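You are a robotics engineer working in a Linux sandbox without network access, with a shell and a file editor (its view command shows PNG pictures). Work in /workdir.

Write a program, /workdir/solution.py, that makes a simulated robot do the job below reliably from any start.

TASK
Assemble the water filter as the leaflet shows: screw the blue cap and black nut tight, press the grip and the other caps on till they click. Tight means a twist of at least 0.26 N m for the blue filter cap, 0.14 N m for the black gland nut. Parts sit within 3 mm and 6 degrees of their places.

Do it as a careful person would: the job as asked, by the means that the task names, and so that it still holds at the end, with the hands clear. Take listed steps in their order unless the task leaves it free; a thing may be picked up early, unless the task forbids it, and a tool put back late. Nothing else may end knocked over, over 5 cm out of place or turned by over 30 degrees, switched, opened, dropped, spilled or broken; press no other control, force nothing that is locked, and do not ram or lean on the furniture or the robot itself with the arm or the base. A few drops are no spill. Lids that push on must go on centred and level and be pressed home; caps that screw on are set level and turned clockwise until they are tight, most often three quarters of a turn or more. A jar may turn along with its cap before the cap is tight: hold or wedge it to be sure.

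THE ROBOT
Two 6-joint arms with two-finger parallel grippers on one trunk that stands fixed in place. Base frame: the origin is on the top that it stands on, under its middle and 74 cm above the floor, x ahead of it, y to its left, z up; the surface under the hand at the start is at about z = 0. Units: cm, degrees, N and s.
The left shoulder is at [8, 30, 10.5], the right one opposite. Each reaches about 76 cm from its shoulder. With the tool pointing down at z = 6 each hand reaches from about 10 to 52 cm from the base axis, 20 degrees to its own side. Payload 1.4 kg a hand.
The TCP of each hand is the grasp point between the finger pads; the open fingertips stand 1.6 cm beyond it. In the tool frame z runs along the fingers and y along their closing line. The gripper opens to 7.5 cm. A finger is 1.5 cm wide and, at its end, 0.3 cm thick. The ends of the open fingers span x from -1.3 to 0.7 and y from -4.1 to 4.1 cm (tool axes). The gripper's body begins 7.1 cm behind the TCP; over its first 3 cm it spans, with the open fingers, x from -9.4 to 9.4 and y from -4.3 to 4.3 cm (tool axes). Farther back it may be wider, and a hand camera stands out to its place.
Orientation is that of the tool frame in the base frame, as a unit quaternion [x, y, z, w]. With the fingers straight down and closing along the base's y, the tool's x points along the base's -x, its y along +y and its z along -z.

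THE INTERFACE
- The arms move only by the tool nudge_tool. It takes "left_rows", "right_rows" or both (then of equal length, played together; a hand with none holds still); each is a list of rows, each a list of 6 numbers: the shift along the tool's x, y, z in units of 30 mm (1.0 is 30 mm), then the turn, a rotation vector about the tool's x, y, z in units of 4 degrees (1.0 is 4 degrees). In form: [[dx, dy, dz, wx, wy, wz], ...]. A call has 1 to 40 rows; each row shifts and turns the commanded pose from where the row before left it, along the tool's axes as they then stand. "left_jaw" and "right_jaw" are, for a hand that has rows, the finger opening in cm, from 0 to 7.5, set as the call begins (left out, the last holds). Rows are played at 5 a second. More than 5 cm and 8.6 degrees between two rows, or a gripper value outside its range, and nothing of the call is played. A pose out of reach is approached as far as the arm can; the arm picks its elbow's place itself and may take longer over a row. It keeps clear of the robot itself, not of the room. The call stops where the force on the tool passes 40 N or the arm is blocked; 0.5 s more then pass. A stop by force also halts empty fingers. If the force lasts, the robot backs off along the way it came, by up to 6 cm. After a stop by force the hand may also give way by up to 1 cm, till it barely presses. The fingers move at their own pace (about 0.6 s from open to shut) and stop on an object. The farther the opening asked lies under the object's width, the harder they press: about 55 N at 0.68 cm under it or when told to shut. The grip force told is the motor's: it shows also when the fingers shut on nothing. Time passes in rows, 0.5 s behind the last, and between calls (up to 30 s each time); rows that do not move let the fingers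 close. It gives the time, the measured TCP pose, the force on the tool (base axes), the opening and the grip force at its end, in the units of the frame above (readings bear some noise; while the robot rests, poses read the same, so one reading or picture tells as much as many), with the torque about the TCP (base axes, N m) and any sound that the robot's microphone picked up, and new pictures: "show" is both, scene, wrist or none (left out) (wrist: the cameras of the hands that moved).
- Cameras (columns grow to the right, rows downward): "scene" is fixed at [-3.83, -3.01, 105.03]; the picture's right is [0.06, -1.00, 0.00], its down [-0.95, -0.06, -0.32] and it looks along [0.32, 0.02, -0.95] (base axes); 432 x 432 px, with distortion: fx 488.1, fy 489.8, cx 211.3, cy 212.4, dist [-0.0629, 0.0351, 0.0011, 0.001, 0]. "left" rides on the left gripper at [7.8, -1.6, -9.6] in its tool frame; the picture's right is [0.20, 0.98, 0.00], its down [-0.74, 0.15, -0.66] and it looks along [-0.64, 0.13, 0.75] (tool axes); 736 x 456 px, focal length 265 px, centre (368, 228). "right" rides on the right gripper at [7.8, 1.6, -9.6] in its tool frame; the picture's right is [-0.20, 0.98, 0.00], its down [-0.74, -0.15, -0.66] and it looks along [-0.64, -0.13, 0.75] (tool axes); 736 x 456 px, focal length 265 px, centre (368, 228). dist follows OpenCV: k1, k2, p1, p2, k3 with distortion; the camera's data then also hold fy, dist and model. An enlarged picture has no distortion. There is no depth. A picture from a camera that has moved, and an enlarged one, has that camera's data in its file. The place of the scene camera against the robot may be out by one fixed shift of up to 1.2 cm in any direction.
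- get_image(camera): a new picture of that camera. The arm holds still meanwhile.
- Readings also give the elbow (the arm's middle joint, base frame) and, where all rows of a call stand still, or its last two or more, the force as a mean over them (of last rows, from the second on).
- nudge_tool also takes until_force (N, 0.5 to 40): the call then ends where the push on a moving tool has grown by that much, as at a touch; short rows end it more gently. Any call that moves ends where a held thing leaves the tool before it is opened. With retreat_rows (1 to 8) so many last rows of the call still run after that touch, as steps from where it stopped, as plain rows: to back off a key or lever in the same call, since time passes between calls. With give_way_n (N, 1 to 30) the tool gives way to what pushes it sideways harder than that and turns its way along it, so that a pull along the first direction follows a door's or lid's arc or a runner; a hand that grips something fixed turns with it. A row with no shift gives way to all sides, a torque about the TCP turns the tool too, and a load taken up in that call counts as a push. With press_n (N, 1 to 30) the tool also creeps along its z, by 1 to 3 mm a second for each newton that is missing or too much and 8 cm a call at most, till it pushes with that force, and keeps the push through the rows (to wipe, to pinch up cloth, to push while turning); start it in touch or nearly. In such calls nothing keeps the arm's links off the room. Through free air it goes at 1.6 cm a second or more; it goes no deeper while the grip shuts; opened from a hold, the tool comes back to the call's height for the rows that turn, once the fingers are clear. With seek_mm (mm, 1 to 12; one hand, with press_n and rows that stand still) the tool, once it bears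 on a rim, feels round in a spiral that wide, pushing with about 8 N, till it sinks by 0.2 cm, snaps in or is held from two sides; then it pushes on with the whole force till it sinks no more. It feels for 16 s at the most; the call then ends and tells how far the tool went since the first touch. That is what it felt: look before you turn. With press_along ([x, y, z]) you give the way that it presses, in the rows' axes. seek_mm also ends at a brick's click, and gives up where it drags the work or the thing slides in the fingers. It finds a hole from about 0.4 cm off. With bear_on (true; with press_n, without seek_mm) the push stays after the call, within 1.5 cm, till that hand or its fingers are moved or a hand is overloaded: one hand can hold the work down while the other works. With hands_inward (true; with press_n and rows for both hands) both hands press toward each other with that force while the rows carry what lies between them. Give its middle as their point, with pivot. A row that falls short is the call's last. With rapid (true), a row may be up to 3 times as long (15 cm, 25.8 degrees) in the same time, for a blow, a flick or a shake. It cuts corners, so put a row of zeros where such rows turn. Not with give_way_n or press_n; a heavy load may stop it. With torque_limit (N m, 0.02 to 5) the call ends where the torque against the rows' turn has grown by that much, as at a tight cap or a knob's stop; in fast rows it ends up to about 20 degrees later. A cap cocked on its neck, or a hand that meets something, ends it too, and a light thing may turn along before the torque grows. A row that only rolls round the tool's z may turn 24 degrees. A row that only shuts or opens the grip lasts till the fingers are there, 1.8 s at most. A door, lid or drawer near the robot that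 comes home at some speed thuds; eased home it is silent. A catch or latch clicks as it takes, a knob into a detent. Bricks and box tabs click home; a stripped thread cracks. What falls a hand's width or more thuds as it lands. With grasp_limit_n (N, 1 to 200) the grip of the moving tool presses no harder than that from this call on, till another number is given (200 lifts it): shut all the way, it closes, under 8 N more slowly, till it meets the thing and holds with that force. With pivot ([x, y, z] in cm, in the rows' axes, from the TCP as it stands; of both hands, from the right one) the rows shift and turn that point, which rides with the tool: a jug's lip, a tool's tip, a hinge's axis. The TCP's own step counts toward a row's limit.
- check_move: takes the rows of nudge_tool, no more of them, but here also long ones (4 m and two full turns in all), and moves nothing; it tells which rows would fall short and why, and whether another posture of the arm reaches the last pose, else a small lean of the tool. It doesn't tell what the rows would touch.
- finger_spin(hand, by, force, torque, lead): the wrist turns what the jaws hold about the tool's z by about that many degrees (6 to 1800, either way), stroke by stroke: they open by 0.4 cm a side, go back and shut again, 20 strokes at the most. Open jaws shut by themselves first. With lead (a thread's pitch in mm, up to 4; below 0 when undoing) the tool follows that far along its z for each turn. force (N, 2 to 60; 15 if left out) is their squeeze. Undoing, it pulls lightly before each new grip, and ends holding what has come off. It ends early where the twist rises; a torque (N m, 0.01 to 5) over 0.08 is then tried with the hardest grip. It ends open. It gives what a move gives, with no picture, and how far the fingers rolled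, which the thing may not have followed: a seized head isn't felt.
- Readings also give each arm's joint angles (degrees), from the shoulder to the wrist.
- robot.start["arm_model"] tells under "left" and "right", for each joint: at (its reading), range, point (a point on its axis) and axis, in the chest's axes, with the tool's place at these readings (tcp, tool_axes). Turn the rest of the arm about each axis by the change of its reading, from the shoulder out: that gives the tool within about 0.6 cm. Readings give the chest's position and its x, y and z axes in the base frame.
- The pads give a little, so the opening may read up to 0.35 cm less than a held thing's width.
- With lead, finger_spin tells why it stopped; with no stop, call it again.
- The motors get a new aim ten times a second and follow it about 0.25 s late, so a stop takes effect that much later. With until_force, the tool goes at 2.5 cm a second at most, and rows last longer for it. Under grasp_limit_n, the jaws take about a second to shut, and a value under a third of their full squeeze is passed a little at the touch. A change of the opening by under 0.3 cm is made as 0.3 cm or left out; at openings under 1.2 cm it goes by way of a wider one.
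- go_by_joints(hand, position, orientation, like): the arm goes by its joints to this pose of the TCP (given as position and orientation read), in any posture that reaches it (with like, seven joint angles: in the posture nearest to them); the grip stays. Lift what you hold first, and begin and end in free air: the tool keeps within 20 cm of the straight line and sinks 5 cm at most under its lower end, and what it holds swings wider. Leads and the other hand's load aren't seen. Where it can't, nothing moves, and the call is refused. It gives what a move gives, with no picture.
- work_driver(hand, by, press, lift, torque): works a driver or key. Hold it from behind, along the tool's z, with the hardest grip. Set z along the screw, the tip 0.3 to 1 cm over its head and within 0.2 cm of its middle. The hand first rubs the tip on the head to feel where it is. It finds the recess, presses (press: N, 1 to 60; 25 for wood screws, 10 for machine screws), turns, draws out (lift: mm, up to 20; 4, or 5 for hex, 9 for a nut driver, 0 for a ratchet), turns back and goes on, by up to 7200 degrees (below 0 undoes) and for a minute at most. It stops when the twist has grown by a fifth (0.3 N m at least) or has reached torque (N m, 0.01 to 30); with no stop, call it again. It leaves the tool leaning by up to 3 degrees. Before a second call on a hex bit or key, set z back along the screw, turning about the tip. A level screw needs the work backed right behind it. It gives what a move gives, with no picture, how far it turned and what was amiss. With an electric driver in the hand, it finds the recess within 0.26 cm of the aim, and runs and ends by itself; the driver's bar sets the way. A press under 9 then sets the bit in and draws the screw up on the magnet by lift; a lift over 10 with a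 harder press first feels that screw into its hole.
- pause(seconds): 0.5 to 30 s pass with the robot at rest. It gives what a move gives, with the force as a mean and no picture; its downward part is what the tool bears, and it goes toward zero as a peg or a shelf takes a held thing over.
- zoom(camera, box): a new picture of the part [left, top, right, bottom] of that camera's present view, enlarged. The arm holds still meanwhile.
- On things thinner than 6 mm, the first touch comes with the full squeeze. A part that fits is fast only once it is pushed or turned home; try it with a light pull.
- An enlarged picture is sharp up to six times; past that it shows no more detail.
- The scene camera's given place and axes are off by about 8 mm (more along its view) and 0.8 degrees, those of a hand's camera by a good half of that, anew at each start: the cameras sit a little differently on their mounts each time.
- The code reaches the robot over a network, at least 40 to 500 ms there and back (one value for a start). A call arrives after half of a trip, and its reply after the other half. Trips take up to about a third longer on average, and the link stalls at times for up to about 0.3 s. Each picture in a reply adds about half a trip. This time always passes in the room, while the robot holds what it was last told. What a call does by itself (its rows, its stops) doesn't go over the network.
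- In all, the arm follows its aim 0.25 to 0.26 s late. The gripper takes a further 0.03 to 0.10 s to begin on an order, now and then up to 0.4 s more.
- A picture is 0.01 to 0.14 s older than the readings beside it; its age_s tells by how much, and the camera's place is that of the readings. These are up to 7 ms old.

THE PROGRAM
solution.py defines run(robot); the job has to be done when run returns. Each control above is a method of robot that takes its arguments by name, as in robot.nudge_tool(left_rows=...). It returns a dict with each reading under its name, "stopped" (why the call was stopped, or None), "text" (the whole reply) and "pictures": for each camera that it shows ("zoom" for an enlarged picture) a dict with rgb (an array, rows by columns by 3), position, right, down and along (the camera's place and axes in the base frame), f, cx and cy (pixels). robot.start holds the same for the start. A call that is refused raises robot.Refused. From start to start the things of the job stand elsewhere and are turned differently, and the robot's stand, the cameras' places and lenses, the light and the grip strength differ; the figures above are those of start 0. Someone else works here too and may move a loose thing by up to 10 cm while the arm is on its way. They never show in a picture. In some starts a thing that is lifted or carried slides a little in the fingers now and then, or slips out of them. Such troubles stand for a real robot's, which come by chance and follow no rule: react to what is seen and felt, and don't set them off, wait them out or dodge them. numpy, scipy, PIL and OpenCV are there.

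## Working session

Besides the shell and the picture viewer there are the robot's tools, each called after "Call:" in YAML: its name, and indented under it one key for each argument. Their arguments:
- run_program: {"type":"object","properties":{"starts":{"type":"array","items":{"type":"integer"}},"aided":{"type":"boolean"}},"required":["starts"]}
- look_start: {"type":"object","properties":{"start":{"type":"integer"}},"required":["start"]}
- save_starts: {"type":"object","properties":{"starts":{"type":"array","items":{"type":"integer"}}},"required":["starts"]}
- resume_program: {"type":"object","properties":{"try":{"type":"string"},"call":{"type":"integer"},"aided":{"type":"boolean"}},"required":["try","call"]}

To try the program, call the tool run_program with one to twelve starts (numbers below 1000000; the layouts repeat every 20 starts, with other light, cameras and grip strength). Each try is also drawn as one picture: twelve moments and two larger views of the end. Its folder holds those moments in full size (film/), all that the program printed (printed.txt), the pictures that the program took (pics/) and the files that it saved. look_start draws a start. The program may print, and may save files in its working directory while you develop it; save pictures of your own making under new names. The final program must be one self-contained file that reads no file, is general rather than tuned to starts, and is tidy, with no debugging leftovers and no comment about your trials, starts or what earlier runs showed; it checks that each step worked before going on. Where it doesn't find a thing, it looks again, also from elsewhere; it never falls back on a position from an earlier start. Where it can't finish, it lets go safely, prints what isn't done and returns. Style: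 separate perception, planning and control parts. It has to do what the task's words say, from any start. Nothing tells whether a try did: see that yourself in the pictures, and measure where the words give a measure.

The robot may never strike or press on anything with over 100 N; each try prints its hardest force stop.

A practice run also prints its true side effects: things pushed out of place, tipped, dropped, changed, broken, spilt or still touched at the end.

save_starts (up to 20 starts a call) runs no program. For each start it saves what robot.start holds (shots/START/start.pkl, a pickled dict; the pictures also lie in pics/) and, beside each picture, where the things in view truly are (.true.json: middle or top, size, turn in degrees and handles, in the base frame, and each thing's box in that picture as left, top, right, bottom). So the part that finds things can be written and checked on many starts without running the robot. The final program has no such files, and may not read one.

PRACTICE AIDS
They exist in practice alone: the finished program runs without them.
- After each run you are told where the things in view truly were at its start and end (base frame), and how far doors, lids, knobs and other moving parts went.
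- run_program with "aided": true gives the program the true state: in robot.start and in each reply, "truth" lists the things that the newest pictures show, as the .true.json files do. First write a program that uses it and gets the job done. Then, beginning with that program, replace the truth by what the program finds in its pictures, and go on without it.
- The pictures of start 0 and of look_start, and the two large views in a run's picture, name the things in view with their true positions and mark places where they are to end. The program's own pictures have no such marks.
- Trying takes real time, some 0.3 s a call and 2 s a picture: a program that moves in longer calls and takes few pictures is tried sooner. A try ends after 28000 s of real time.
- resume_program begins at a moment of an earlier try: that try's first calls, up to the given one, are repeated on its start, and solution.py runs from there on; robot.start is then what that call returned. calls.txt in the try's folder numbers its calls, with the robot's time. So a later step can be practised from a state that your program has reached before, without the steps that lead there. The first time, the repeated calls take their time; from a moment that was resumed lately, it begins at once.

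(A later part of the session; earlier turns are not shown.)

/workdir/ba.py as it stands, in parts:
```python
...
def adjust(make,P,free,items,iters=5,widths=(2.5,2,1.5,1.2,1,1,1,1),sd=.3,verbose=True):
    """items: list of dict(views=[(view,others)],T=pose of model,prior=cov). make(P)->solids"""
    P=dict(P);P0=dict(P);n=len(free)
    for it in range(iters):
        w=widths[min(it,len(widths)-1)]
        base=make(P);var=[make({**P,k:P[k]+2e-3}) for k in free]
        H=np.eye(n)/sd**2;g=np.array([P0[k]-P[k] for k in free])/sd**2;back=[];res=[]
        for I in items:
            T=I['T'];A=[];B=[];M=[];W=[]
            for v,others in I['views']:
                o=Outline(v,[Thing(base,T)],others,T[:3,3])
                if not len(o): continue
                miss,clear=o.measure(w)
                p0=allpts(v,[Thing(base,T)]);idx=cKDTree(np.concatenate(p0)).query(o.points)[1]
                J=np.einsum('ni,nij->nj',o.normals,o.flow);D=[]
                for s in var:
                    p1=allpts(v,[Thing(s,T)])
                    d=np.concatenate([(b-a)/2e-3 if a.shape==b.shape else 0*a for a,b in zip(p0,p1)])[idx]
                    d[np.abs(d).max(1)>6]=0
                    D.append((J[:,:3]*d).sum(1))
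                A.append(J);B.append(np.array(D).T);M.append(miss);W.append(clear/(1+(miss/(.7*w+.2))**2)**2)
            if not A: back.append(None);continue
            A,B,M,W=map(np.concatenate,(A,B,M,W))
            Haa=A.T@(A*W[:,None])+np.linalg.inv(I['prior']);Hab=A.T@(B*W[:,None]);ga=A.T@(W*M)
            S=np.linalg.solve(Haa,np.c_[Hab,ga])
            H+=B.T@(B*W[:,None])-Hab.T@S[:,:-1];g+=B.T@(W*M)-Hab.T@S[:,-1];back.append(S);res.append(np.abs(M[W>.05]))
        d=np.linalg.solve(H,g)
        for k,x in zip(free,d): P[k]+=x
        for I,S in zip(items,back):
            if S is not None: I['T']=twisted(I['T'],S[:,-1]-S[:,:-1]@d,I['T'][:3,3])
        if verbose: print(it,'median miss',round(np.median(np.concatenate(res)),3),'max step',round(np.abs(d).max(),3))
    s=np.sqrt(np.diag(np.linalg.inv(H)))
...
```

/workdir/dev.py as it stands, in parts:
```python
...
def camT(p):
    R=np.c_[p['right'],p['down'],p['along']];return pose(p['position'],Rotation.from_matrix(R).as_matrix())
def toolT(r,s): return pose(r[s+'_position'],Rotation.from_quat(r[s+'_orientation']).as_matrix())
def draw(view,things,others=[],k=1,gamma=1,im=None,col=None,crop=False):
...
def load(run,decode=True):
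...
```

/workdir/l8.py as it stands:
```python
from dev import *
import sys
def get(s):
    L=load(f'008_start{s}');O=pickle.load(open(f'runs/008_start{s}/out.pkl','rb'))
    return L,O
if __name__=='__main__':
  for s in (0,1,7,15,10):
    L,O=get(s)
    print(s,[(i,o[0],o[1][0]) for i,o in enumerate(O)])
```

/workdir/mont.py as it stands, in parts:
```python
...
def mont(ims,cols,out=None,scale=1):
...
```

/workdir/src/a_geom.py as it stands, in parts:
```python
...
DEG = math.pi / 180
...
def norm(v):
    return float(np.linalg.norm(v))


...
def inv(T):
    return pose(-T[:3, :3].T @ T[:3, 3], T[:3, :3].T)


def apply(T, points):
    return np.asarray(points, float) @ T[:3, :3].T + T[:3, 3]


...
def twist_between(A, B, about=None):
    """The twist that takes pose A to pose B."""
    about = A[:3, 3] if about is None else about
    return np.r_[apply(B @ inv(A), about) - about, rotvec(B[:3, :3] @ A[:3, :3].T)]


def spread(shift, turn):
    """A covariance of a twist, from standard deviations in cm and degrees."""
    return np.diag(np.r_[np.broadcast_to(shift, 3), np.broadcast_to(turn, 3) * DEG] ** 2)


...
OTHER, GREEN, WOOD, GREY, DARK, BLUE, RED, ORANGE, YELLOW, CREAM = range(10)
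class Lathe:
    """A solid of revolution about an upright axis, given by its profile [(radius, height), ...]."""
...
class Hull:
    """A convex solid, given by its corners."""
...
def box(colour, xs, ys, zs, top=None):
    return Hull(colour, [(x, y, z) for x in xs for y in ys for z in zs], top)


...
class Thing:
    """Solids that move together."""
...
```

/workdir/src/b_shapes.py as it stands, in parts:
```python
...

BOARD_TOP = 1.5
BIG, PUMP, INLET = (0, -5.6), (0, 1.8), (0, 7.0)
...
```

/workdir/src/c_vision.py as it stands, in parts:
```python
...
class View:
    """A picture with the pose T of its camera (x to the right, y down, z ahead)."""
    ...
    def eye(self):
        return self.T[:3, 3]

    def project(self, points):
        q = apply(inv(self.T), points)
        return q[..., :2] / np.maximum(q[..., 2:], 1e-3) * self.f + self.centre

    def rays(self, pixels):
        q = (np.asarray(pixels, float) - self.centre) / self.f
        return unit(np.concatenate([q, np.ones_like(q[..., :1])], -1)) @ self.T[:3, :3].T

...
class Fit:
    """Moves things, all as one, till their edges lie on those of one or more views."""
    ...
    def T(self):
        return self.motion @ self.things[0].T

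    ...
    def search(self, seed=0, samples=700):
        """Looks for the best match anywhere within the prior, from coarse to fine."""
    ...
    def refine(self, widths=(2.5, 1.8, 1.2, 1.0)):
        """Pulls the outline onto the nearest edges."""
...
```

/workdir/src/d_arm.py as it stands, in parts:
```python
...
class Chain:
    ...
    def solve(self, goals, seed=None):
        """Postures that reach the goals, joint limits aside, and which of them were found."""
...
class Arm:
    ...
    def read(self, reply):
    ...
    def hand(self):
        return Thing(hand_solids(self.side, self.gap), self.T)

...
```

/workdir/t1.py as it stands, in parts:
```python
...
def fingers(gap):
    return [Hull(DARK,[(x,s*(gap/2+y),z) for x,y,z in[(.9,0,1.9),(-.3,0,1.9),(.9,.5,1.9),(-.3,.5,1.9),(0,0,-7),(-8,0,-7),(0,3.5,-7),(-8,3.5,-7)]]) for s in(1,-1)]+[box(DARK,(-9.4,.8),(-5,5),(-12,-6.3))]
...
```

View /workdir/v/a.png

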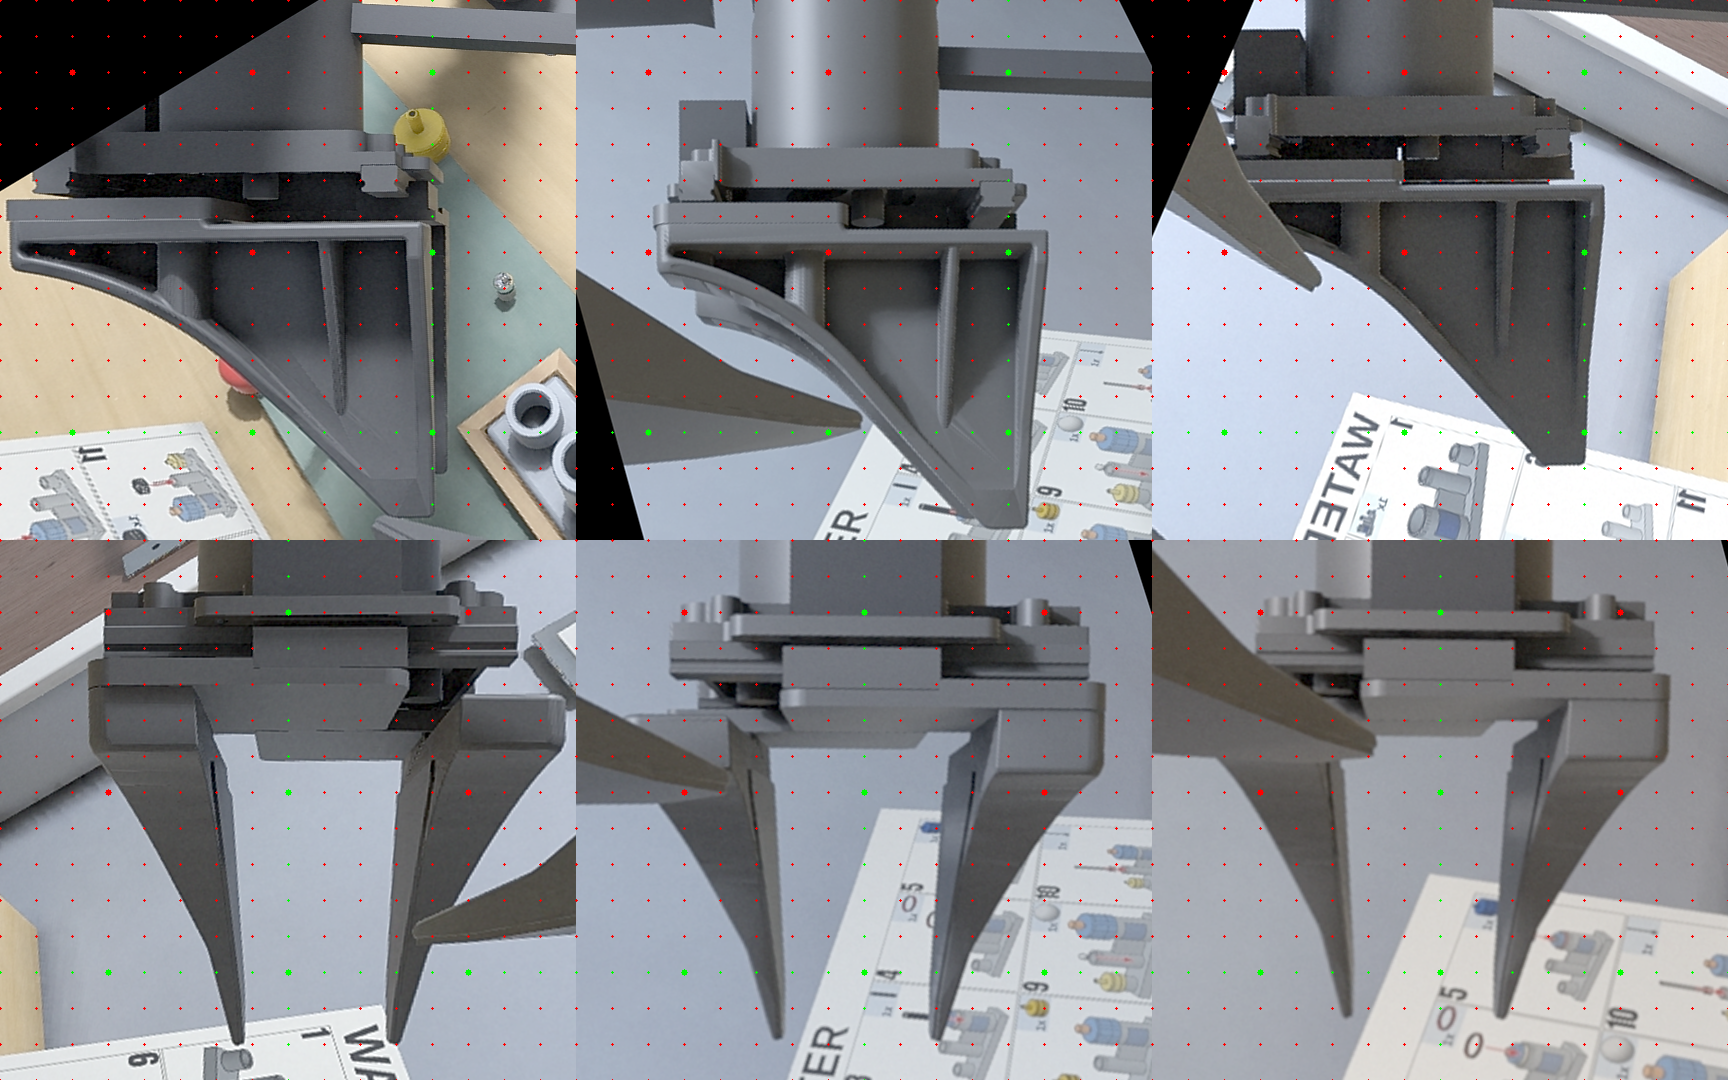

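```bash
cd /workdir; cat > t6.py <<'E'
from l8 import *
D=pickle.load(open('runs/007_start1/log.pkl','rb'))
print(type(D),len(D)); 
for r in D: print(list(r['pictures']), r.get('left_finger_gap'), [k for k in r if k.startswith('z')])
ims=[]
for r in D[:4]:
    for k in ('zleft','zright'):
        p=r[k]; p=p['pictures']['zoom'] if 'pictures' in p else p
        ims.append((255*(p['rgb'][:,:,::-1]/255.)**.55).astype(np.uint8))
mont([ims[i] for i in (0,1,4,5,6,7)],2,'v/a.png',1)
E
python t6.py
```

```text
<class 'list'> 6
['scene', 'right', 'left'] 7.49 []
['right', 'left'] 7.49 []
['right', 'left', 'zleft', 'zright'] 7.49 []
['right', 'left', 'zleft', 'zright'] 5.02 []
['right', 'left', 'zleft', 'zright'] 2.51 []
['right', 'left', 'zleft', 'zright'] 0.0 []Traceback (most recent call last):
  File "/workdir/t6.py", line 8, in <module>
    p=r[k]; p=p['pictures']['zoom'] if 'pictures' in p else p
      ~^^^
KeyError: 'zleft'
```

View /workdir/v/a.png

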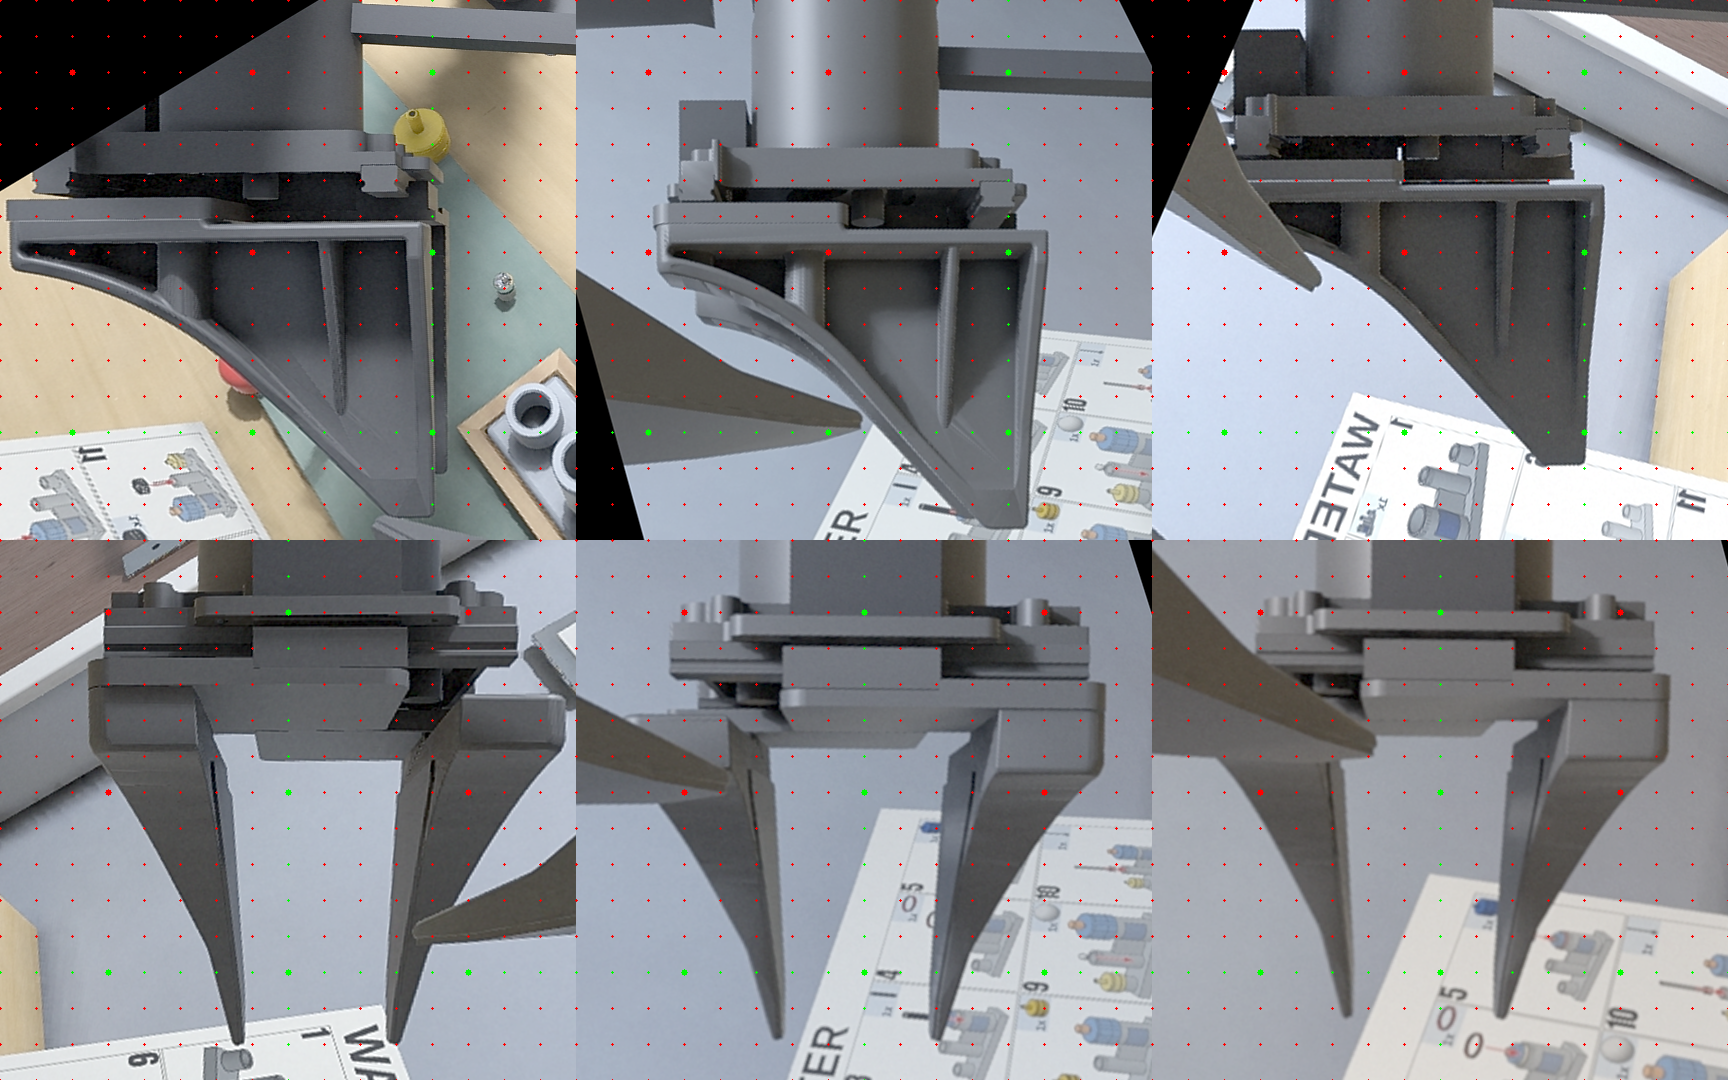

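```bash
cd /workdir; cat > t6.py <<'E'
from l8 import *
D=pickle.load(open('runs/007_start1/log.pkl','rb'))
ims=[]
for r in (D[2],D[4],D[5]):
    for k in ('left','zleft','zright'):
        p=r['pictures'][k]
        ims.append((255*(p['rgb'][:,:,::-1]/255.)**.55).astype(np.uint8))
mont(ims,3,'v/a.png',.8)
E
python t6.py
```

```text
(no output)
```

View /workdir/v/a.png

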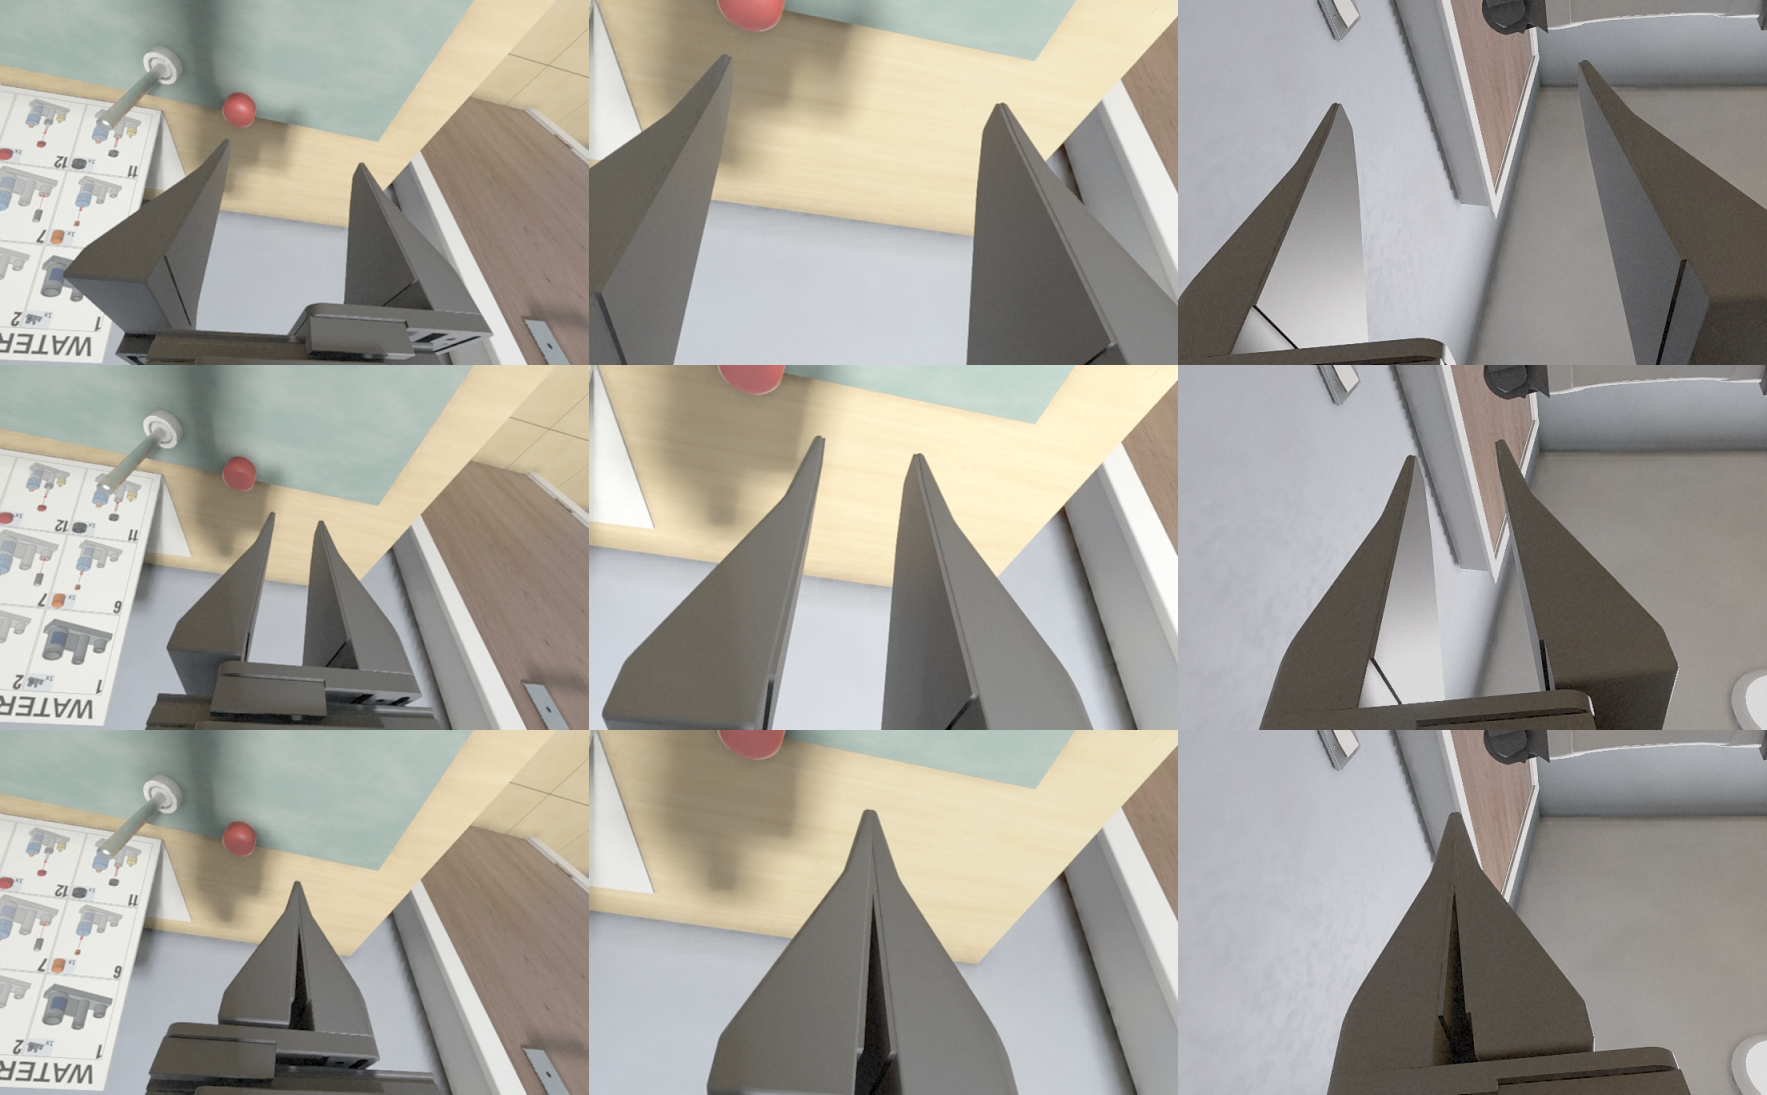

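```bash
cd /workdir; python - <<'E'
s=open('ba.py').read()
s=s.replace("        base=make(P);var=[make({**P,k:P[k]+2e-3}) for k in free]\n","        cache={}\n")
s=s.replace("            for v,others in I['views']:\n","            for v,others,*tag in I['views']:\n                tag=tuple(tag)\n                if tag not in cache: cache[tag]=make(P,*tag),[make({**P,k:P[k]+2e-3},*tag) for k in free]\n                base,var=cache[tag]\n")
s=s.replace("ga=A.T@(W*M)","ga=A.T@(W*M)-(np.linalg.solve(I['prior'],twist_between(I['T0'],T)) if 'T0' in I else 0)")
open('ba.py','w').write(s)
E
cat > fitfing.py <<'E'
from l8 import *
from ba import adjust
def make(P,gap):
    def lev(z,t):
        d=P['zt']-z; return [(x,y,z) for x in (P['xf']+P['m']*d,P['xb']-P['n']*d) for y in (P['y0']+P['k']*d,t)]
    out=[]
    for s in (1,-1):
        for c in (lev(P['zt'],P['t0'])+lev(P['zk'],P['t1']),lev(P['zk'],P['t1'])+lev(P['zs'],P['t2'])+lev(P['zb'],P['t2'])):
            out.append(Hull(DARK,np.array(c)*[1,s,1]+[0,s*gap/2,0]))
    return out
P=dict(zt=1.6,xf=.55,m=.03,xb=-.55,n=.95,y0=0.,k=.035,t0=.25,zk=-.8,t1=.9,zs=-5.2,t2=2.9,zb=-6.2)
BASE=Thing([box(DARK,(-9.4,.9),(-6.5,6.5),(-10,-6.4))])
items=[]
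def item(vs,T,prior,sd):
    global P
    f=Fit([Thing(make(P,vs[0][2]),T)],[vs[0][:2]],T[:3,3],sd).search().refine((4,3,2))
    items.append(dict(views=vs,T=f.T,T0=T,prior=prior))
D=pickle.load(open('runs/007_start1/log.pkl','rb'))
for side in('left','right'):
    vs=[(View(r['pictures'][k],inv(toolT(r,side))@camT(r['pictures'][side])),[BASE],g) for r,g in zip(D[2:],(7.5,5,2.5,0)) for k in (side,'z'+side)]
    item(vs,np.eye(4),spread(.3,.6),spread(.3,.6))
for s in range(20):
    r=pickle.load(open(f'shots/{s}/start.pkl','rb'))
    for side in('left','right'):
        item([(View(r['pictures'][side],inv(toolT(r,side))@camT(r['pictures'][side])),[BASE],7.5)],np.eye(4),spread(.3,.6),spread(.3,.6))
n0=len(items)
for s in (7,15,10):
    L,O=get(s)
    for o in O:
        if o[0]=='hand':
            e=apply(inv(o[5]),o[4][:3,3])
            if e[2]>-8: item([(View(list(L[o[3]][2]['pictures'].values())[0],inv(o[5])@o[4]),[BASE],4.0)],np.eye(4),spread(.6,1.5),spread(.5,1))
P=adjust(make,P,[k for k in P if k!='zt'],items,iters=10,widths=(6,5,4,3,3,2,2,1.5,1.2),verbose=True,sd=.3)
tw=np.array([twist_between(np.eye(4),I['T']) for I in items[:n0]]);tw[:,3:]/=DEG
print(tw.mean(0),tw.std(0));print(tw[:8])
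ims=[draw(v,[Thing(make(P,g),I['T'])],o,gamma=.55) for I in items[:1] for v,o,g in I['views'][1::2]]+[draw(v,[Thing(make(P,g),I['T'])],o,gamma=.55) for I in items[2:4]+items[n0:n0+3] for v,o,g in I['views']]
mont(ims,3,'v/a.png',.8)
E
time python fitfing.py
```

```text
0 median miss 1.291 max step 0.112
1 median miss 1.053 max step 0.072
2 median miss 0.863 max step 0.077
3 median miss 0.723 max step 0.06
4 median miss 0.691 max step 0.069
5 median miss 0.552 max step 0.031
6 median miss 0.525 max step 0.03
7 median miss 0.465 max step 0.036
8 median miss 0.412 max step 0.022
9 median miss 0.395 max step 0.022
xf=0.621 m=0.006 xb=-0.502 n=0.904 y0=-0.053 k=0.046 t0=0.281 zk=-0.735 t1=0.651 zs=-5.653 t2=2.704 zb=-6.260
[ 0.07 -0.02 -0.23  0.06 -0.23  0.02] [0.35 0.26 0.31 0.41 0.55 0.29]
[[ 0.44 -0.12 -0.28 -0.09 -1.61  0.69]
 [-0.01  0.21  0.07  0.1  -0.85 -0.03]
 [-0.27 -0.08 -0.22 -0.24 -0.38  0.12]
 [ 0.45  0.19 -0.04  0.28  0.86  0.03]
 [ 0.59 -0.15 -0.08  0.35 -0.04  0.4 ]
 [-0.    0.2   0.11  0.32 -0.07 -0.02]
 [ 0.16  0.16 -0.47 -0.8  -1.02 -0.26]
 [-0.18 -0.13 -0.72  0.36  0.23  0.38]]
real	0m35.509s
user	0m46.222s
sys	0m1.294s
```

View /workdir/v/a.png

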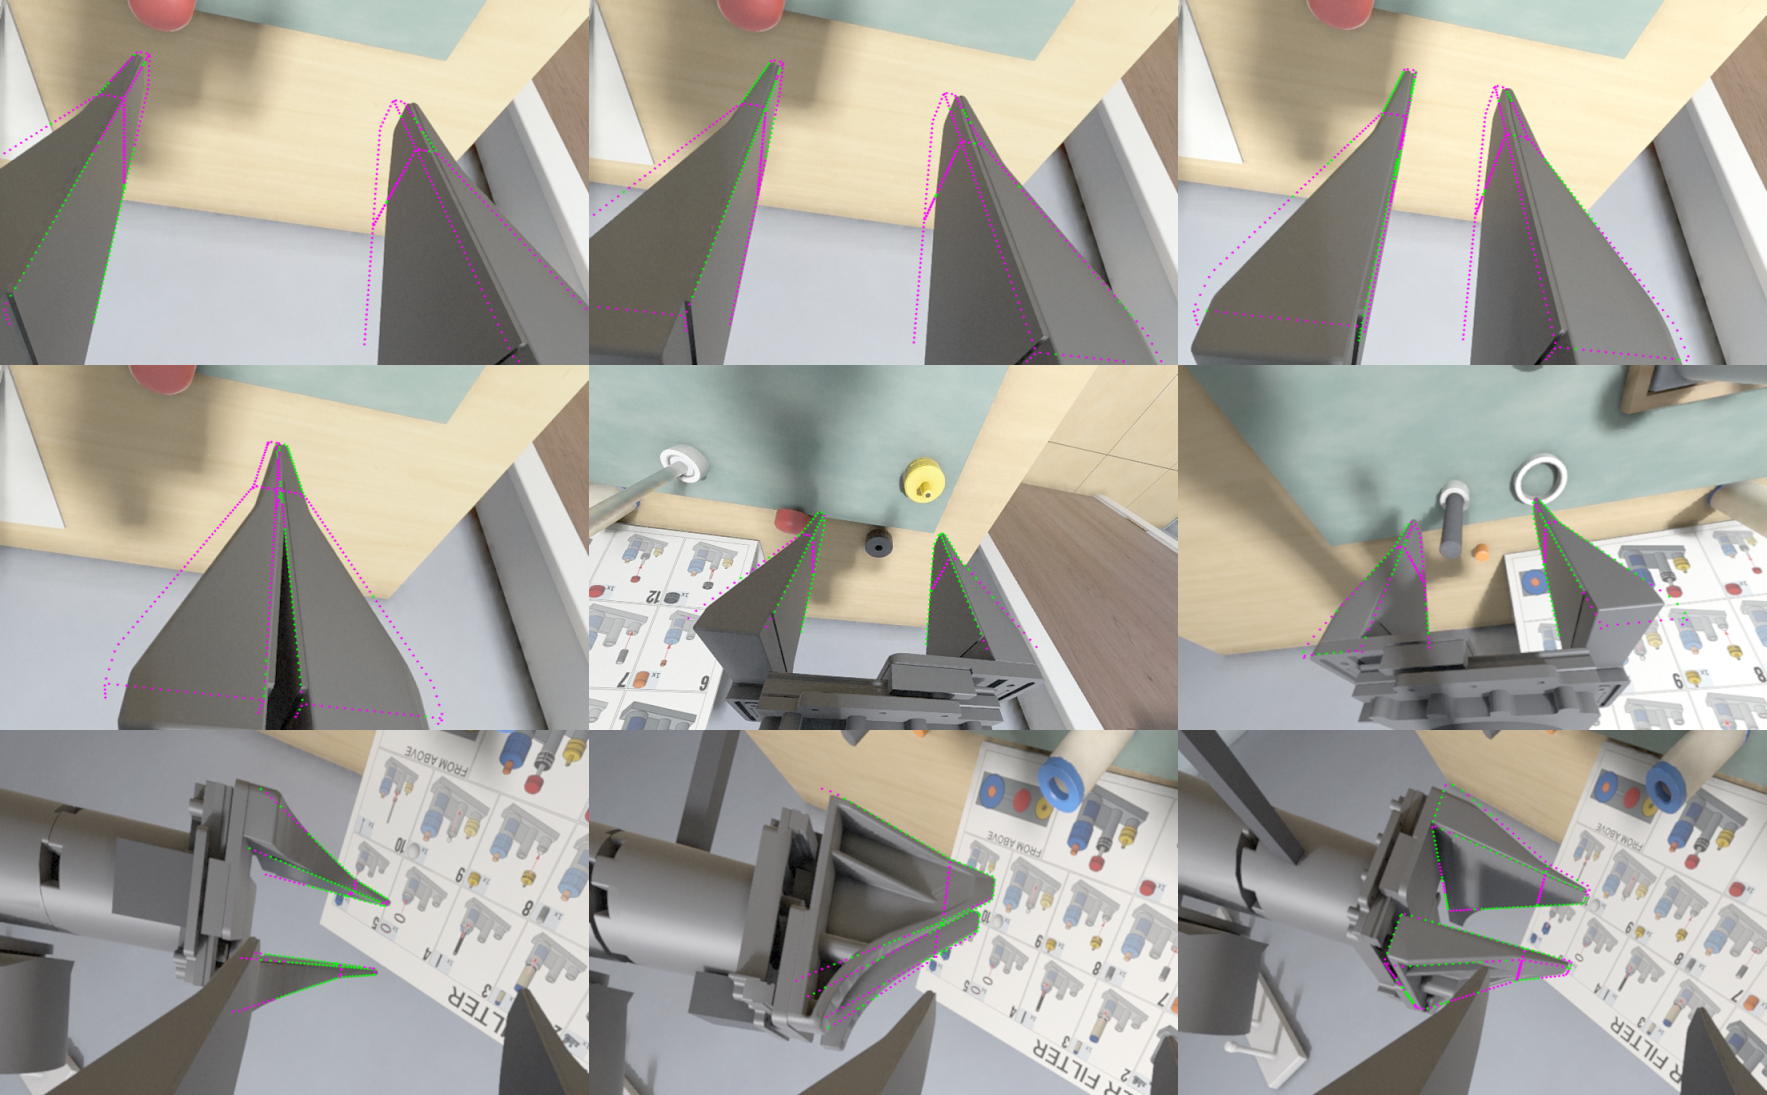

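```bash
cd /workdir; cat > t7.py <<'E'
from l8 import *
D=pickle.load(open('runs/007_start1/log.pkl','rb'))
V={g:View(r['pictures']['zleft'],inv(toolT(r,'left'))@camT(r['pictures']['left'])) for r,g in zip(D[2:],(7.5,5,2.5,0))}
K={'tip':[(2.5,-1,229,71),(0,-1,276,80),(2.5,1,332,89),(0,1,286,80),(7.5,1,415,103),(7.5,-1,134,55)],
'knee':[(2.5,-1,195,132),(0,-1,255,141),(2.5,1,368,161),(0,1,312,149),(7.5,-1,95,112)],
'shoulder':[(2.5,-1,35,297),(0,-1,132,305),(2.5,1,489,335),(0,1,414,314)],
'base':[(2.5,-1,14,347),(0,-1,119,356)],
'notch':[(2.5,-1,179,313),(0,-1,268,320),(2.5,1,385,331),(0,1,299,317),(7.5,1,524,345),(7.5,-1,8,292)],
'back':[(2.5,1,315,121),(7.5,1,394,133),(7.5,-1,142,83)]}
from scipy.optimize import least_squares
for k,obs in K.items():
    def res(p): return np.concatenate([V[g].project(np.array([p[0],p[3]+s*(p[1]+g/2),p[2]]))-np.array([u,v])/.8 for g,s,u,v in obs]+[[p[3]*.01]])
    r=least_squares(res,[0,0,0,0.]);print(k,r.x,np.abs(r.fun).max())
E
python t7.py
```

```text
tip [ 1.56  0.15  0.39 -0.12] 1.800773632785365
knee [ 0.98  0.81 -1.6   0.06] 7.764837614232107
shoulder [ 2.08  2.03 -6.58 -0.37] 17.434465594569872
base [ 1.98  2.39 -7.29  0.  ] 0.09860700702824943
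notch [ 1.59  0.29 -6.41 -0.14] 7.854949793427068
back [ 0.48 -0.02  0.43 -0.1 ] 6.66147196287497
```

```bash
cd /workdir; cat >> t7.py <<'E'
print(V[0].f,V[0].eye)
for k,obs in K.items():
    if k=='back': continue
    for g,s,u,v in obs:
        e=V[g].eye+[-.94,.12,1.21];r=V[g].rays(np.array([u,v])/.8);p=e+r*(.62-e[0])/r[0];print(k,g,s,round(s*p[1]-g/2,2),round(p[2],2))
E
python t7.py | tail -n +7
```

```text
541.7 [ 7.83 -1.62 -9.63]
tip 2.5 -1 0.2 1.59
tip 0 -1 0.15 1.55
tip 2.5 1 0.17 1.61
tip 0 1 0.13 1.64
tip 7.5 1 0.18 1.64
tip 7.5 -1 0.12 1.55
knee 2.5 -1 0.73 -1.1
knee 0 -1 0.64 -1.09
knee 2.5 1 0.74 -1.17
knee 0 1 0.68 -1.06
knee 7.5 -1 0.34 -0.96
shoulder 2.5 -1 2.43 -5.21
shoulder 0 -1 2.33 -5.18
shoulder 2.5 1 2.2 -5.07
shoulder 0 1 2.18 -4.84
base 2.5 -1 2.42 -5.91
base 0 -1 2.33 -5.91
notch 2.5 -1 0.4 -5.23
notch 0 -1 0.3 -5.2
notch 2.5 1 0.34 -5.19
notch 0 1 0.2 -5.1
notch 7.5 1 0.34 -5.19
notch 7.5 -1 0.26 -5.18
```

```bash
cd /workdir; sed -i 's/^P=dict(zt.*/P=dict(zt=1.6,xf=.62,m=.005,xb=-.5,n=.9,y0=0.,k=.04,t0=.24,zk=-1.08,t1=.66,zs=-5.15,t2=2.3,zb=-5.9)/; s/spread(.3,.6),spread(.3,.6))/spread(.5,.6),spread(.6,.6))/; s/(-10,-6.4)/(-10,-6.0)/' fitfing.py
python - <<'E'
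s=open('/workdir/fitfing.py').read()
s=s.replace("f=Fit([Thing(make(P,vs[0][2]),T)],[vs[0][:2]],T[:3,3],sd).search().refine((4,3,2))","f=max((Fit([Thing(make(P,vs[0][2]),T)],[vs[0][:2]],T[:3,3],sd).search(k).refine((4,3,2)) for k in range(3)),key=lambda f:f.score)")
s=s.replace("widths=(6,5,4,3,3,2,2,1.5,1.2),verbose=True","widths=(4,3,3,2,2,1.5,1.2),verbose=False")
open('/workdir/fitfing.py','w').write(s)
E
time python fitfing.py
```

```text
xf=0.622 m=0.001 xb=-0.553 n=0.897 y0=-0.024 k=0.041 t0=0.265 zk=-0.893 t1=0.655 zs=-5.144 t2=2.360 zb=-5.848
[ 0.09 -0.01 -0.24  0.   -0.43 -0.  ] [0.39 0.28 0.43 0.32 0.21 0.3 ]
[[ 0.84 -0.08 -1.06  0.24 -0.57 -0.11]
 [-0.59  0.19 -0.64 -0.31 -0.25 -0.81]
 [-0.27 -0.08 -0.18 -0.13 -0.58 -0.04]
 [ 0.4   0.22  0.35 -0.2  -0.18  0.33]
 [ 0.85 -0.03 -1.04 -0.1  -0.57 -0.18]
 [ 0.02  0.22  0.09 -0.14 -0.3   0.31]
 [ 0.17  0.17 -0.46 -0.72 -1.02 -0.25]
 [-0.16 -0.15 -0.6   0.45 -0.7   0.14]]
real	0m52.011s
user	1m13.627s
sys	0m1.103s
```

View /workdir/v/a.png

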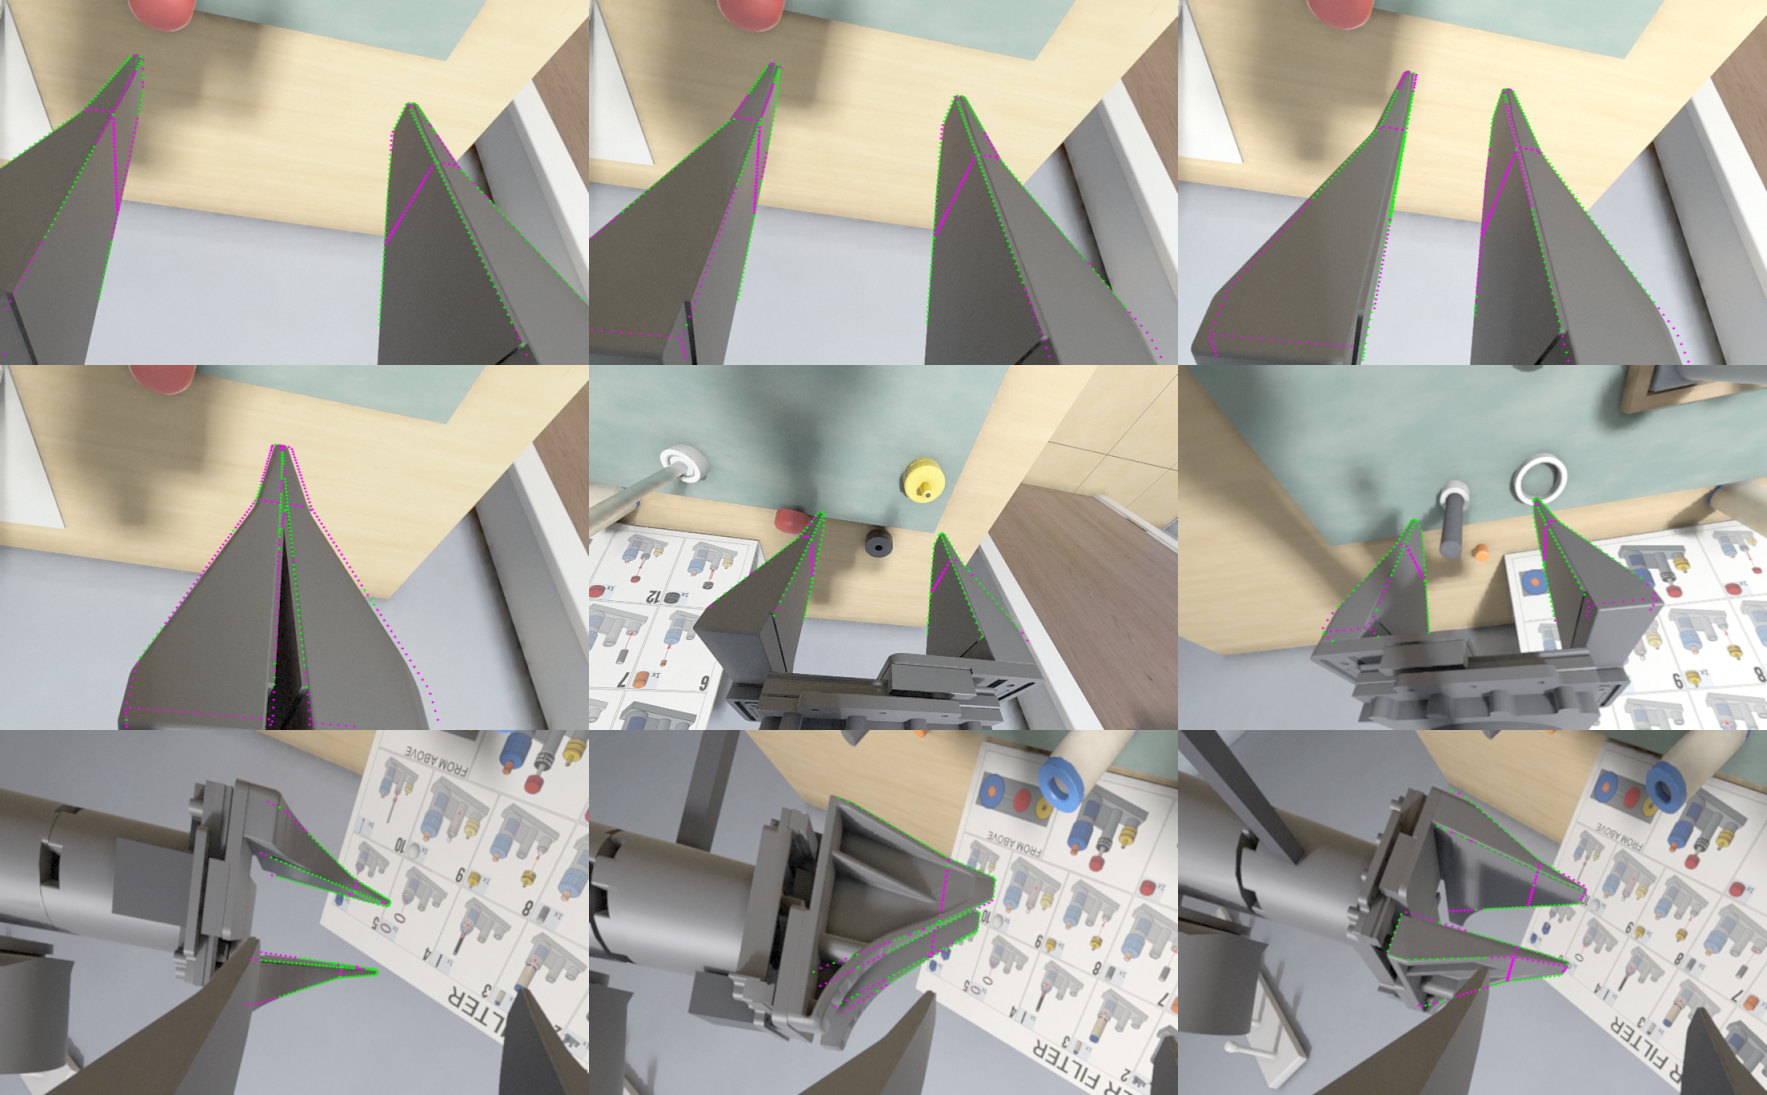

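```bash
cd /workdir
python - <<'E'
import re
s=open('src/b_shapes.py').read()
head=s[:s.index('BOARD_TOP =')]
open('src/b_shapes.py','w').write(head+'''BOARD_TOP, FLOOR, RIM, INLET_RIM = 1.5, 3.3, 11.0, 6.1
BIG, PUMP, INLET = (0, -5.6), (0, 1.8), (0, 7.0)
CORE_STAND, PISTON_STAND, BALL_STAND, GASKET_STAND, EMPTY_STAND = (9, -26), (9, 17), (-4, 16), (-3, -17), (9, -17)


def socket(inner, outer, low, high, at):
    return Lathe(GREY, [(outer, low), (outer, high - 0.03), (inner + 0.12, high), (inner, high - 0.12), (inner, low)], at)


def nest_side(corners):
    return Hull(WOOD, [(x, y, z) for x, y, top in corners for z in (BOARD_TOP, top)])


NEST = ((4.07, 10.07, 2.9), (3.06, 9.06, 2.9), (2.83, 8.85, 2.5))
TABLE = Thing([box(WOOD, (-60, 45), (-90, 75), (-3, 0))])
BOARD = Thing([box(WOOD, (-7.5, 13.5), (-44, 44), (0, BOARD_TOP), GREEN)]
              + [nest_side([(s * x, t * y, z) for x, y, z in NEST for t in (1, -1)]) for s in (1, -1)]
              + [nest_side([(t * x, s * y, z) for x, y, z in NEST for t in (1, -1)]) for s in (1, -1)]
              + [socket(2.05, 2.6, BOARD_TOP, 2.65, EMPTY_STAND), socket(0.96, 1.5, BOARD_TOP, 3.46, CORE_STAND),
                 socket(1.06, 1.56, BOARD_TOP, 3.02, PISTON_STAND),
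                 Lathe(GREY, [(0.66, BOARD_TOP), (0.66, 2.57), (0.3, 2.57)], BALL_STAND)]
              + [box(WOOD, np.add(GASKET_STAND[0], (-2.3, 2.3)), np.add(GASKET_STAND[1], (y - 0.4, y + 0.4)),
                     (BOARD_TOP, 2.3)) for y in (-1.3, 1.3)])
BODY = Thing([Hull(GREY, [(s * x, t * y, z) for x, y, z in ((2.78, 8.77, BOARD_TOP), (2.78, 8.77, 3.05), (2.6, 8.6, FLOOR))
                          for s in (1, -1) for t in (1, -1)]),
              box(GREY, (-0.4, 0.4), (-3.1, 0.3), (FLOOR, 8.08)), socket(2.04, 2.55, FLOOR, RIM, BIG),
              socket(1.05, 1.6, FLOOR, RIM, PUMP), socket(1.06, 1.6, FLOOR, INLET_RIM, INLET)])


def finger_section(z, thickness):
    back = 1.6 - z
    return [(x, y, z) for x in (0.62, -0.55 - 0.9 * back) for y in (0.041 * back - 0.02, thickness)]


FINGER = [np.array(finger_section(1.6, 0.26) + finger_section(-0.95, 0.66)),
          np.array(finger_section(-0.95, 0.66) + finger_section(-5.15, 2.35) + finger_section(-5.9, 2.35))]
PALM = box(DARK, (-9.4, 0.9), (-6.3, 6.3), (-10, -5.9))
FINGER_BALLS = [(x, y, z, r) for z, y, r, xs in (
    (1.42, 0.13, 0.2, (0.45, -0.45)), (0.9, 0.2, 0.25, (0.42, -0.3, -0.95)), (0.2, 0.29, 0.3, (0.36, -0.6, -1.5)),
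    (-0.7, 0.4, 0.38, (0.28, -1, -2.2)), (-1.8, 0.62, 0.58, (0.1, -1.5, -2.9)), (-3.1, 0.9, 0.85, (-0.1, -2, -3.8)),
    (-4.9, 1.35, 1.3, (-0.4, -3, -5.5)), (-6, 1.35, 1.4, (-8.3,))) for x in xs]


def hand_solids(gap):
    return [Hull(DARK, (piece + (0, gap / 2, 0)) * (1, s, 1)) for s in (1, -1) for piece in FINGER]


def hand_balls(side, gap):
    """Balls (x, y, z, radius) in the tool frame that cover the wrist, the camera and the fingers."""
    y = -1.6 if side == "left" else 1.6
    balls = [(-4.4, 0, z, 3.4) for z in (-18, -14.5, -11)] + [(-8, 0, -10, 2.4)]
    balls += [(8.9, 1.1 * y, -10.9, 2.9), (4.2, 0.7 * y, -11, 1.3), (1, 0.4 * y, -11, 1.3)]
    balls += [(x, y, -7.7, 2.2) for x in (-7.9, -4.4, -0.9) for y in (-3.3, 0, 3.3)]
    return np.array(balls + [(x, s * (gap / 2 + y), z, r) for s in (1, -1) for x, y, z, r in FINGER_BALLS], float)
''')
E
sed -i 's/Thing(hand_solids(self.side, self.gap), self.T)/Thing(hand_solids(self.gap) + [PALM], self.T)/' src/d_arm.py
cat > t8.py <<'E'
from l8 import *
ims=[]
def over(im,proj,eye,f,B):
    for b in B:
        p=proj(b[:3]);cv2.circle(im,tuple(int(x) for x in p),int(f*b[3]/norm(b[:3]-eye)),(0,255,0),1,cv2.LINE_AA)
    return im
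for s,ix in ((7,(9,15,12)),):
    L,O=get(s)
    for i in ix:
        o=O[i];v=View(list(L[o[3]][2]['pictures'].values())[0],inv(o[5])@o[4])
        f=max((Fit([Thing(hand_solids(4.))],[(v,[Thing([PALM])])],np.zeros(3),spread(.6,1)).search(k).refine() for k in range(3)),key=lambda f:f.score); v.T=inv(f.T)@v.T
        ims.append(over((255*(v.rgb[:,:,::-1]/255.)**.6).astype(np.uint8),v.project,v.eye,v.f,hand_balls('left' if o[1]=='right' else 'right',4.)))
L,O=get(0)
for o in (O[9],O[30],O[33]):
    v=View(list(L[o[2]][2]['pictures'].values())[0],o[4]) if o is not O[33] else View(list(L[o[3]][2]['pictures'].values())[0],o[4])
    ims.append(draw(v,[BOARD,BODY],[TABLE],gamma=.7))
mont(ims,3,'v/a.png',.8)
E
python t8.py
```

```text
(no output)
```

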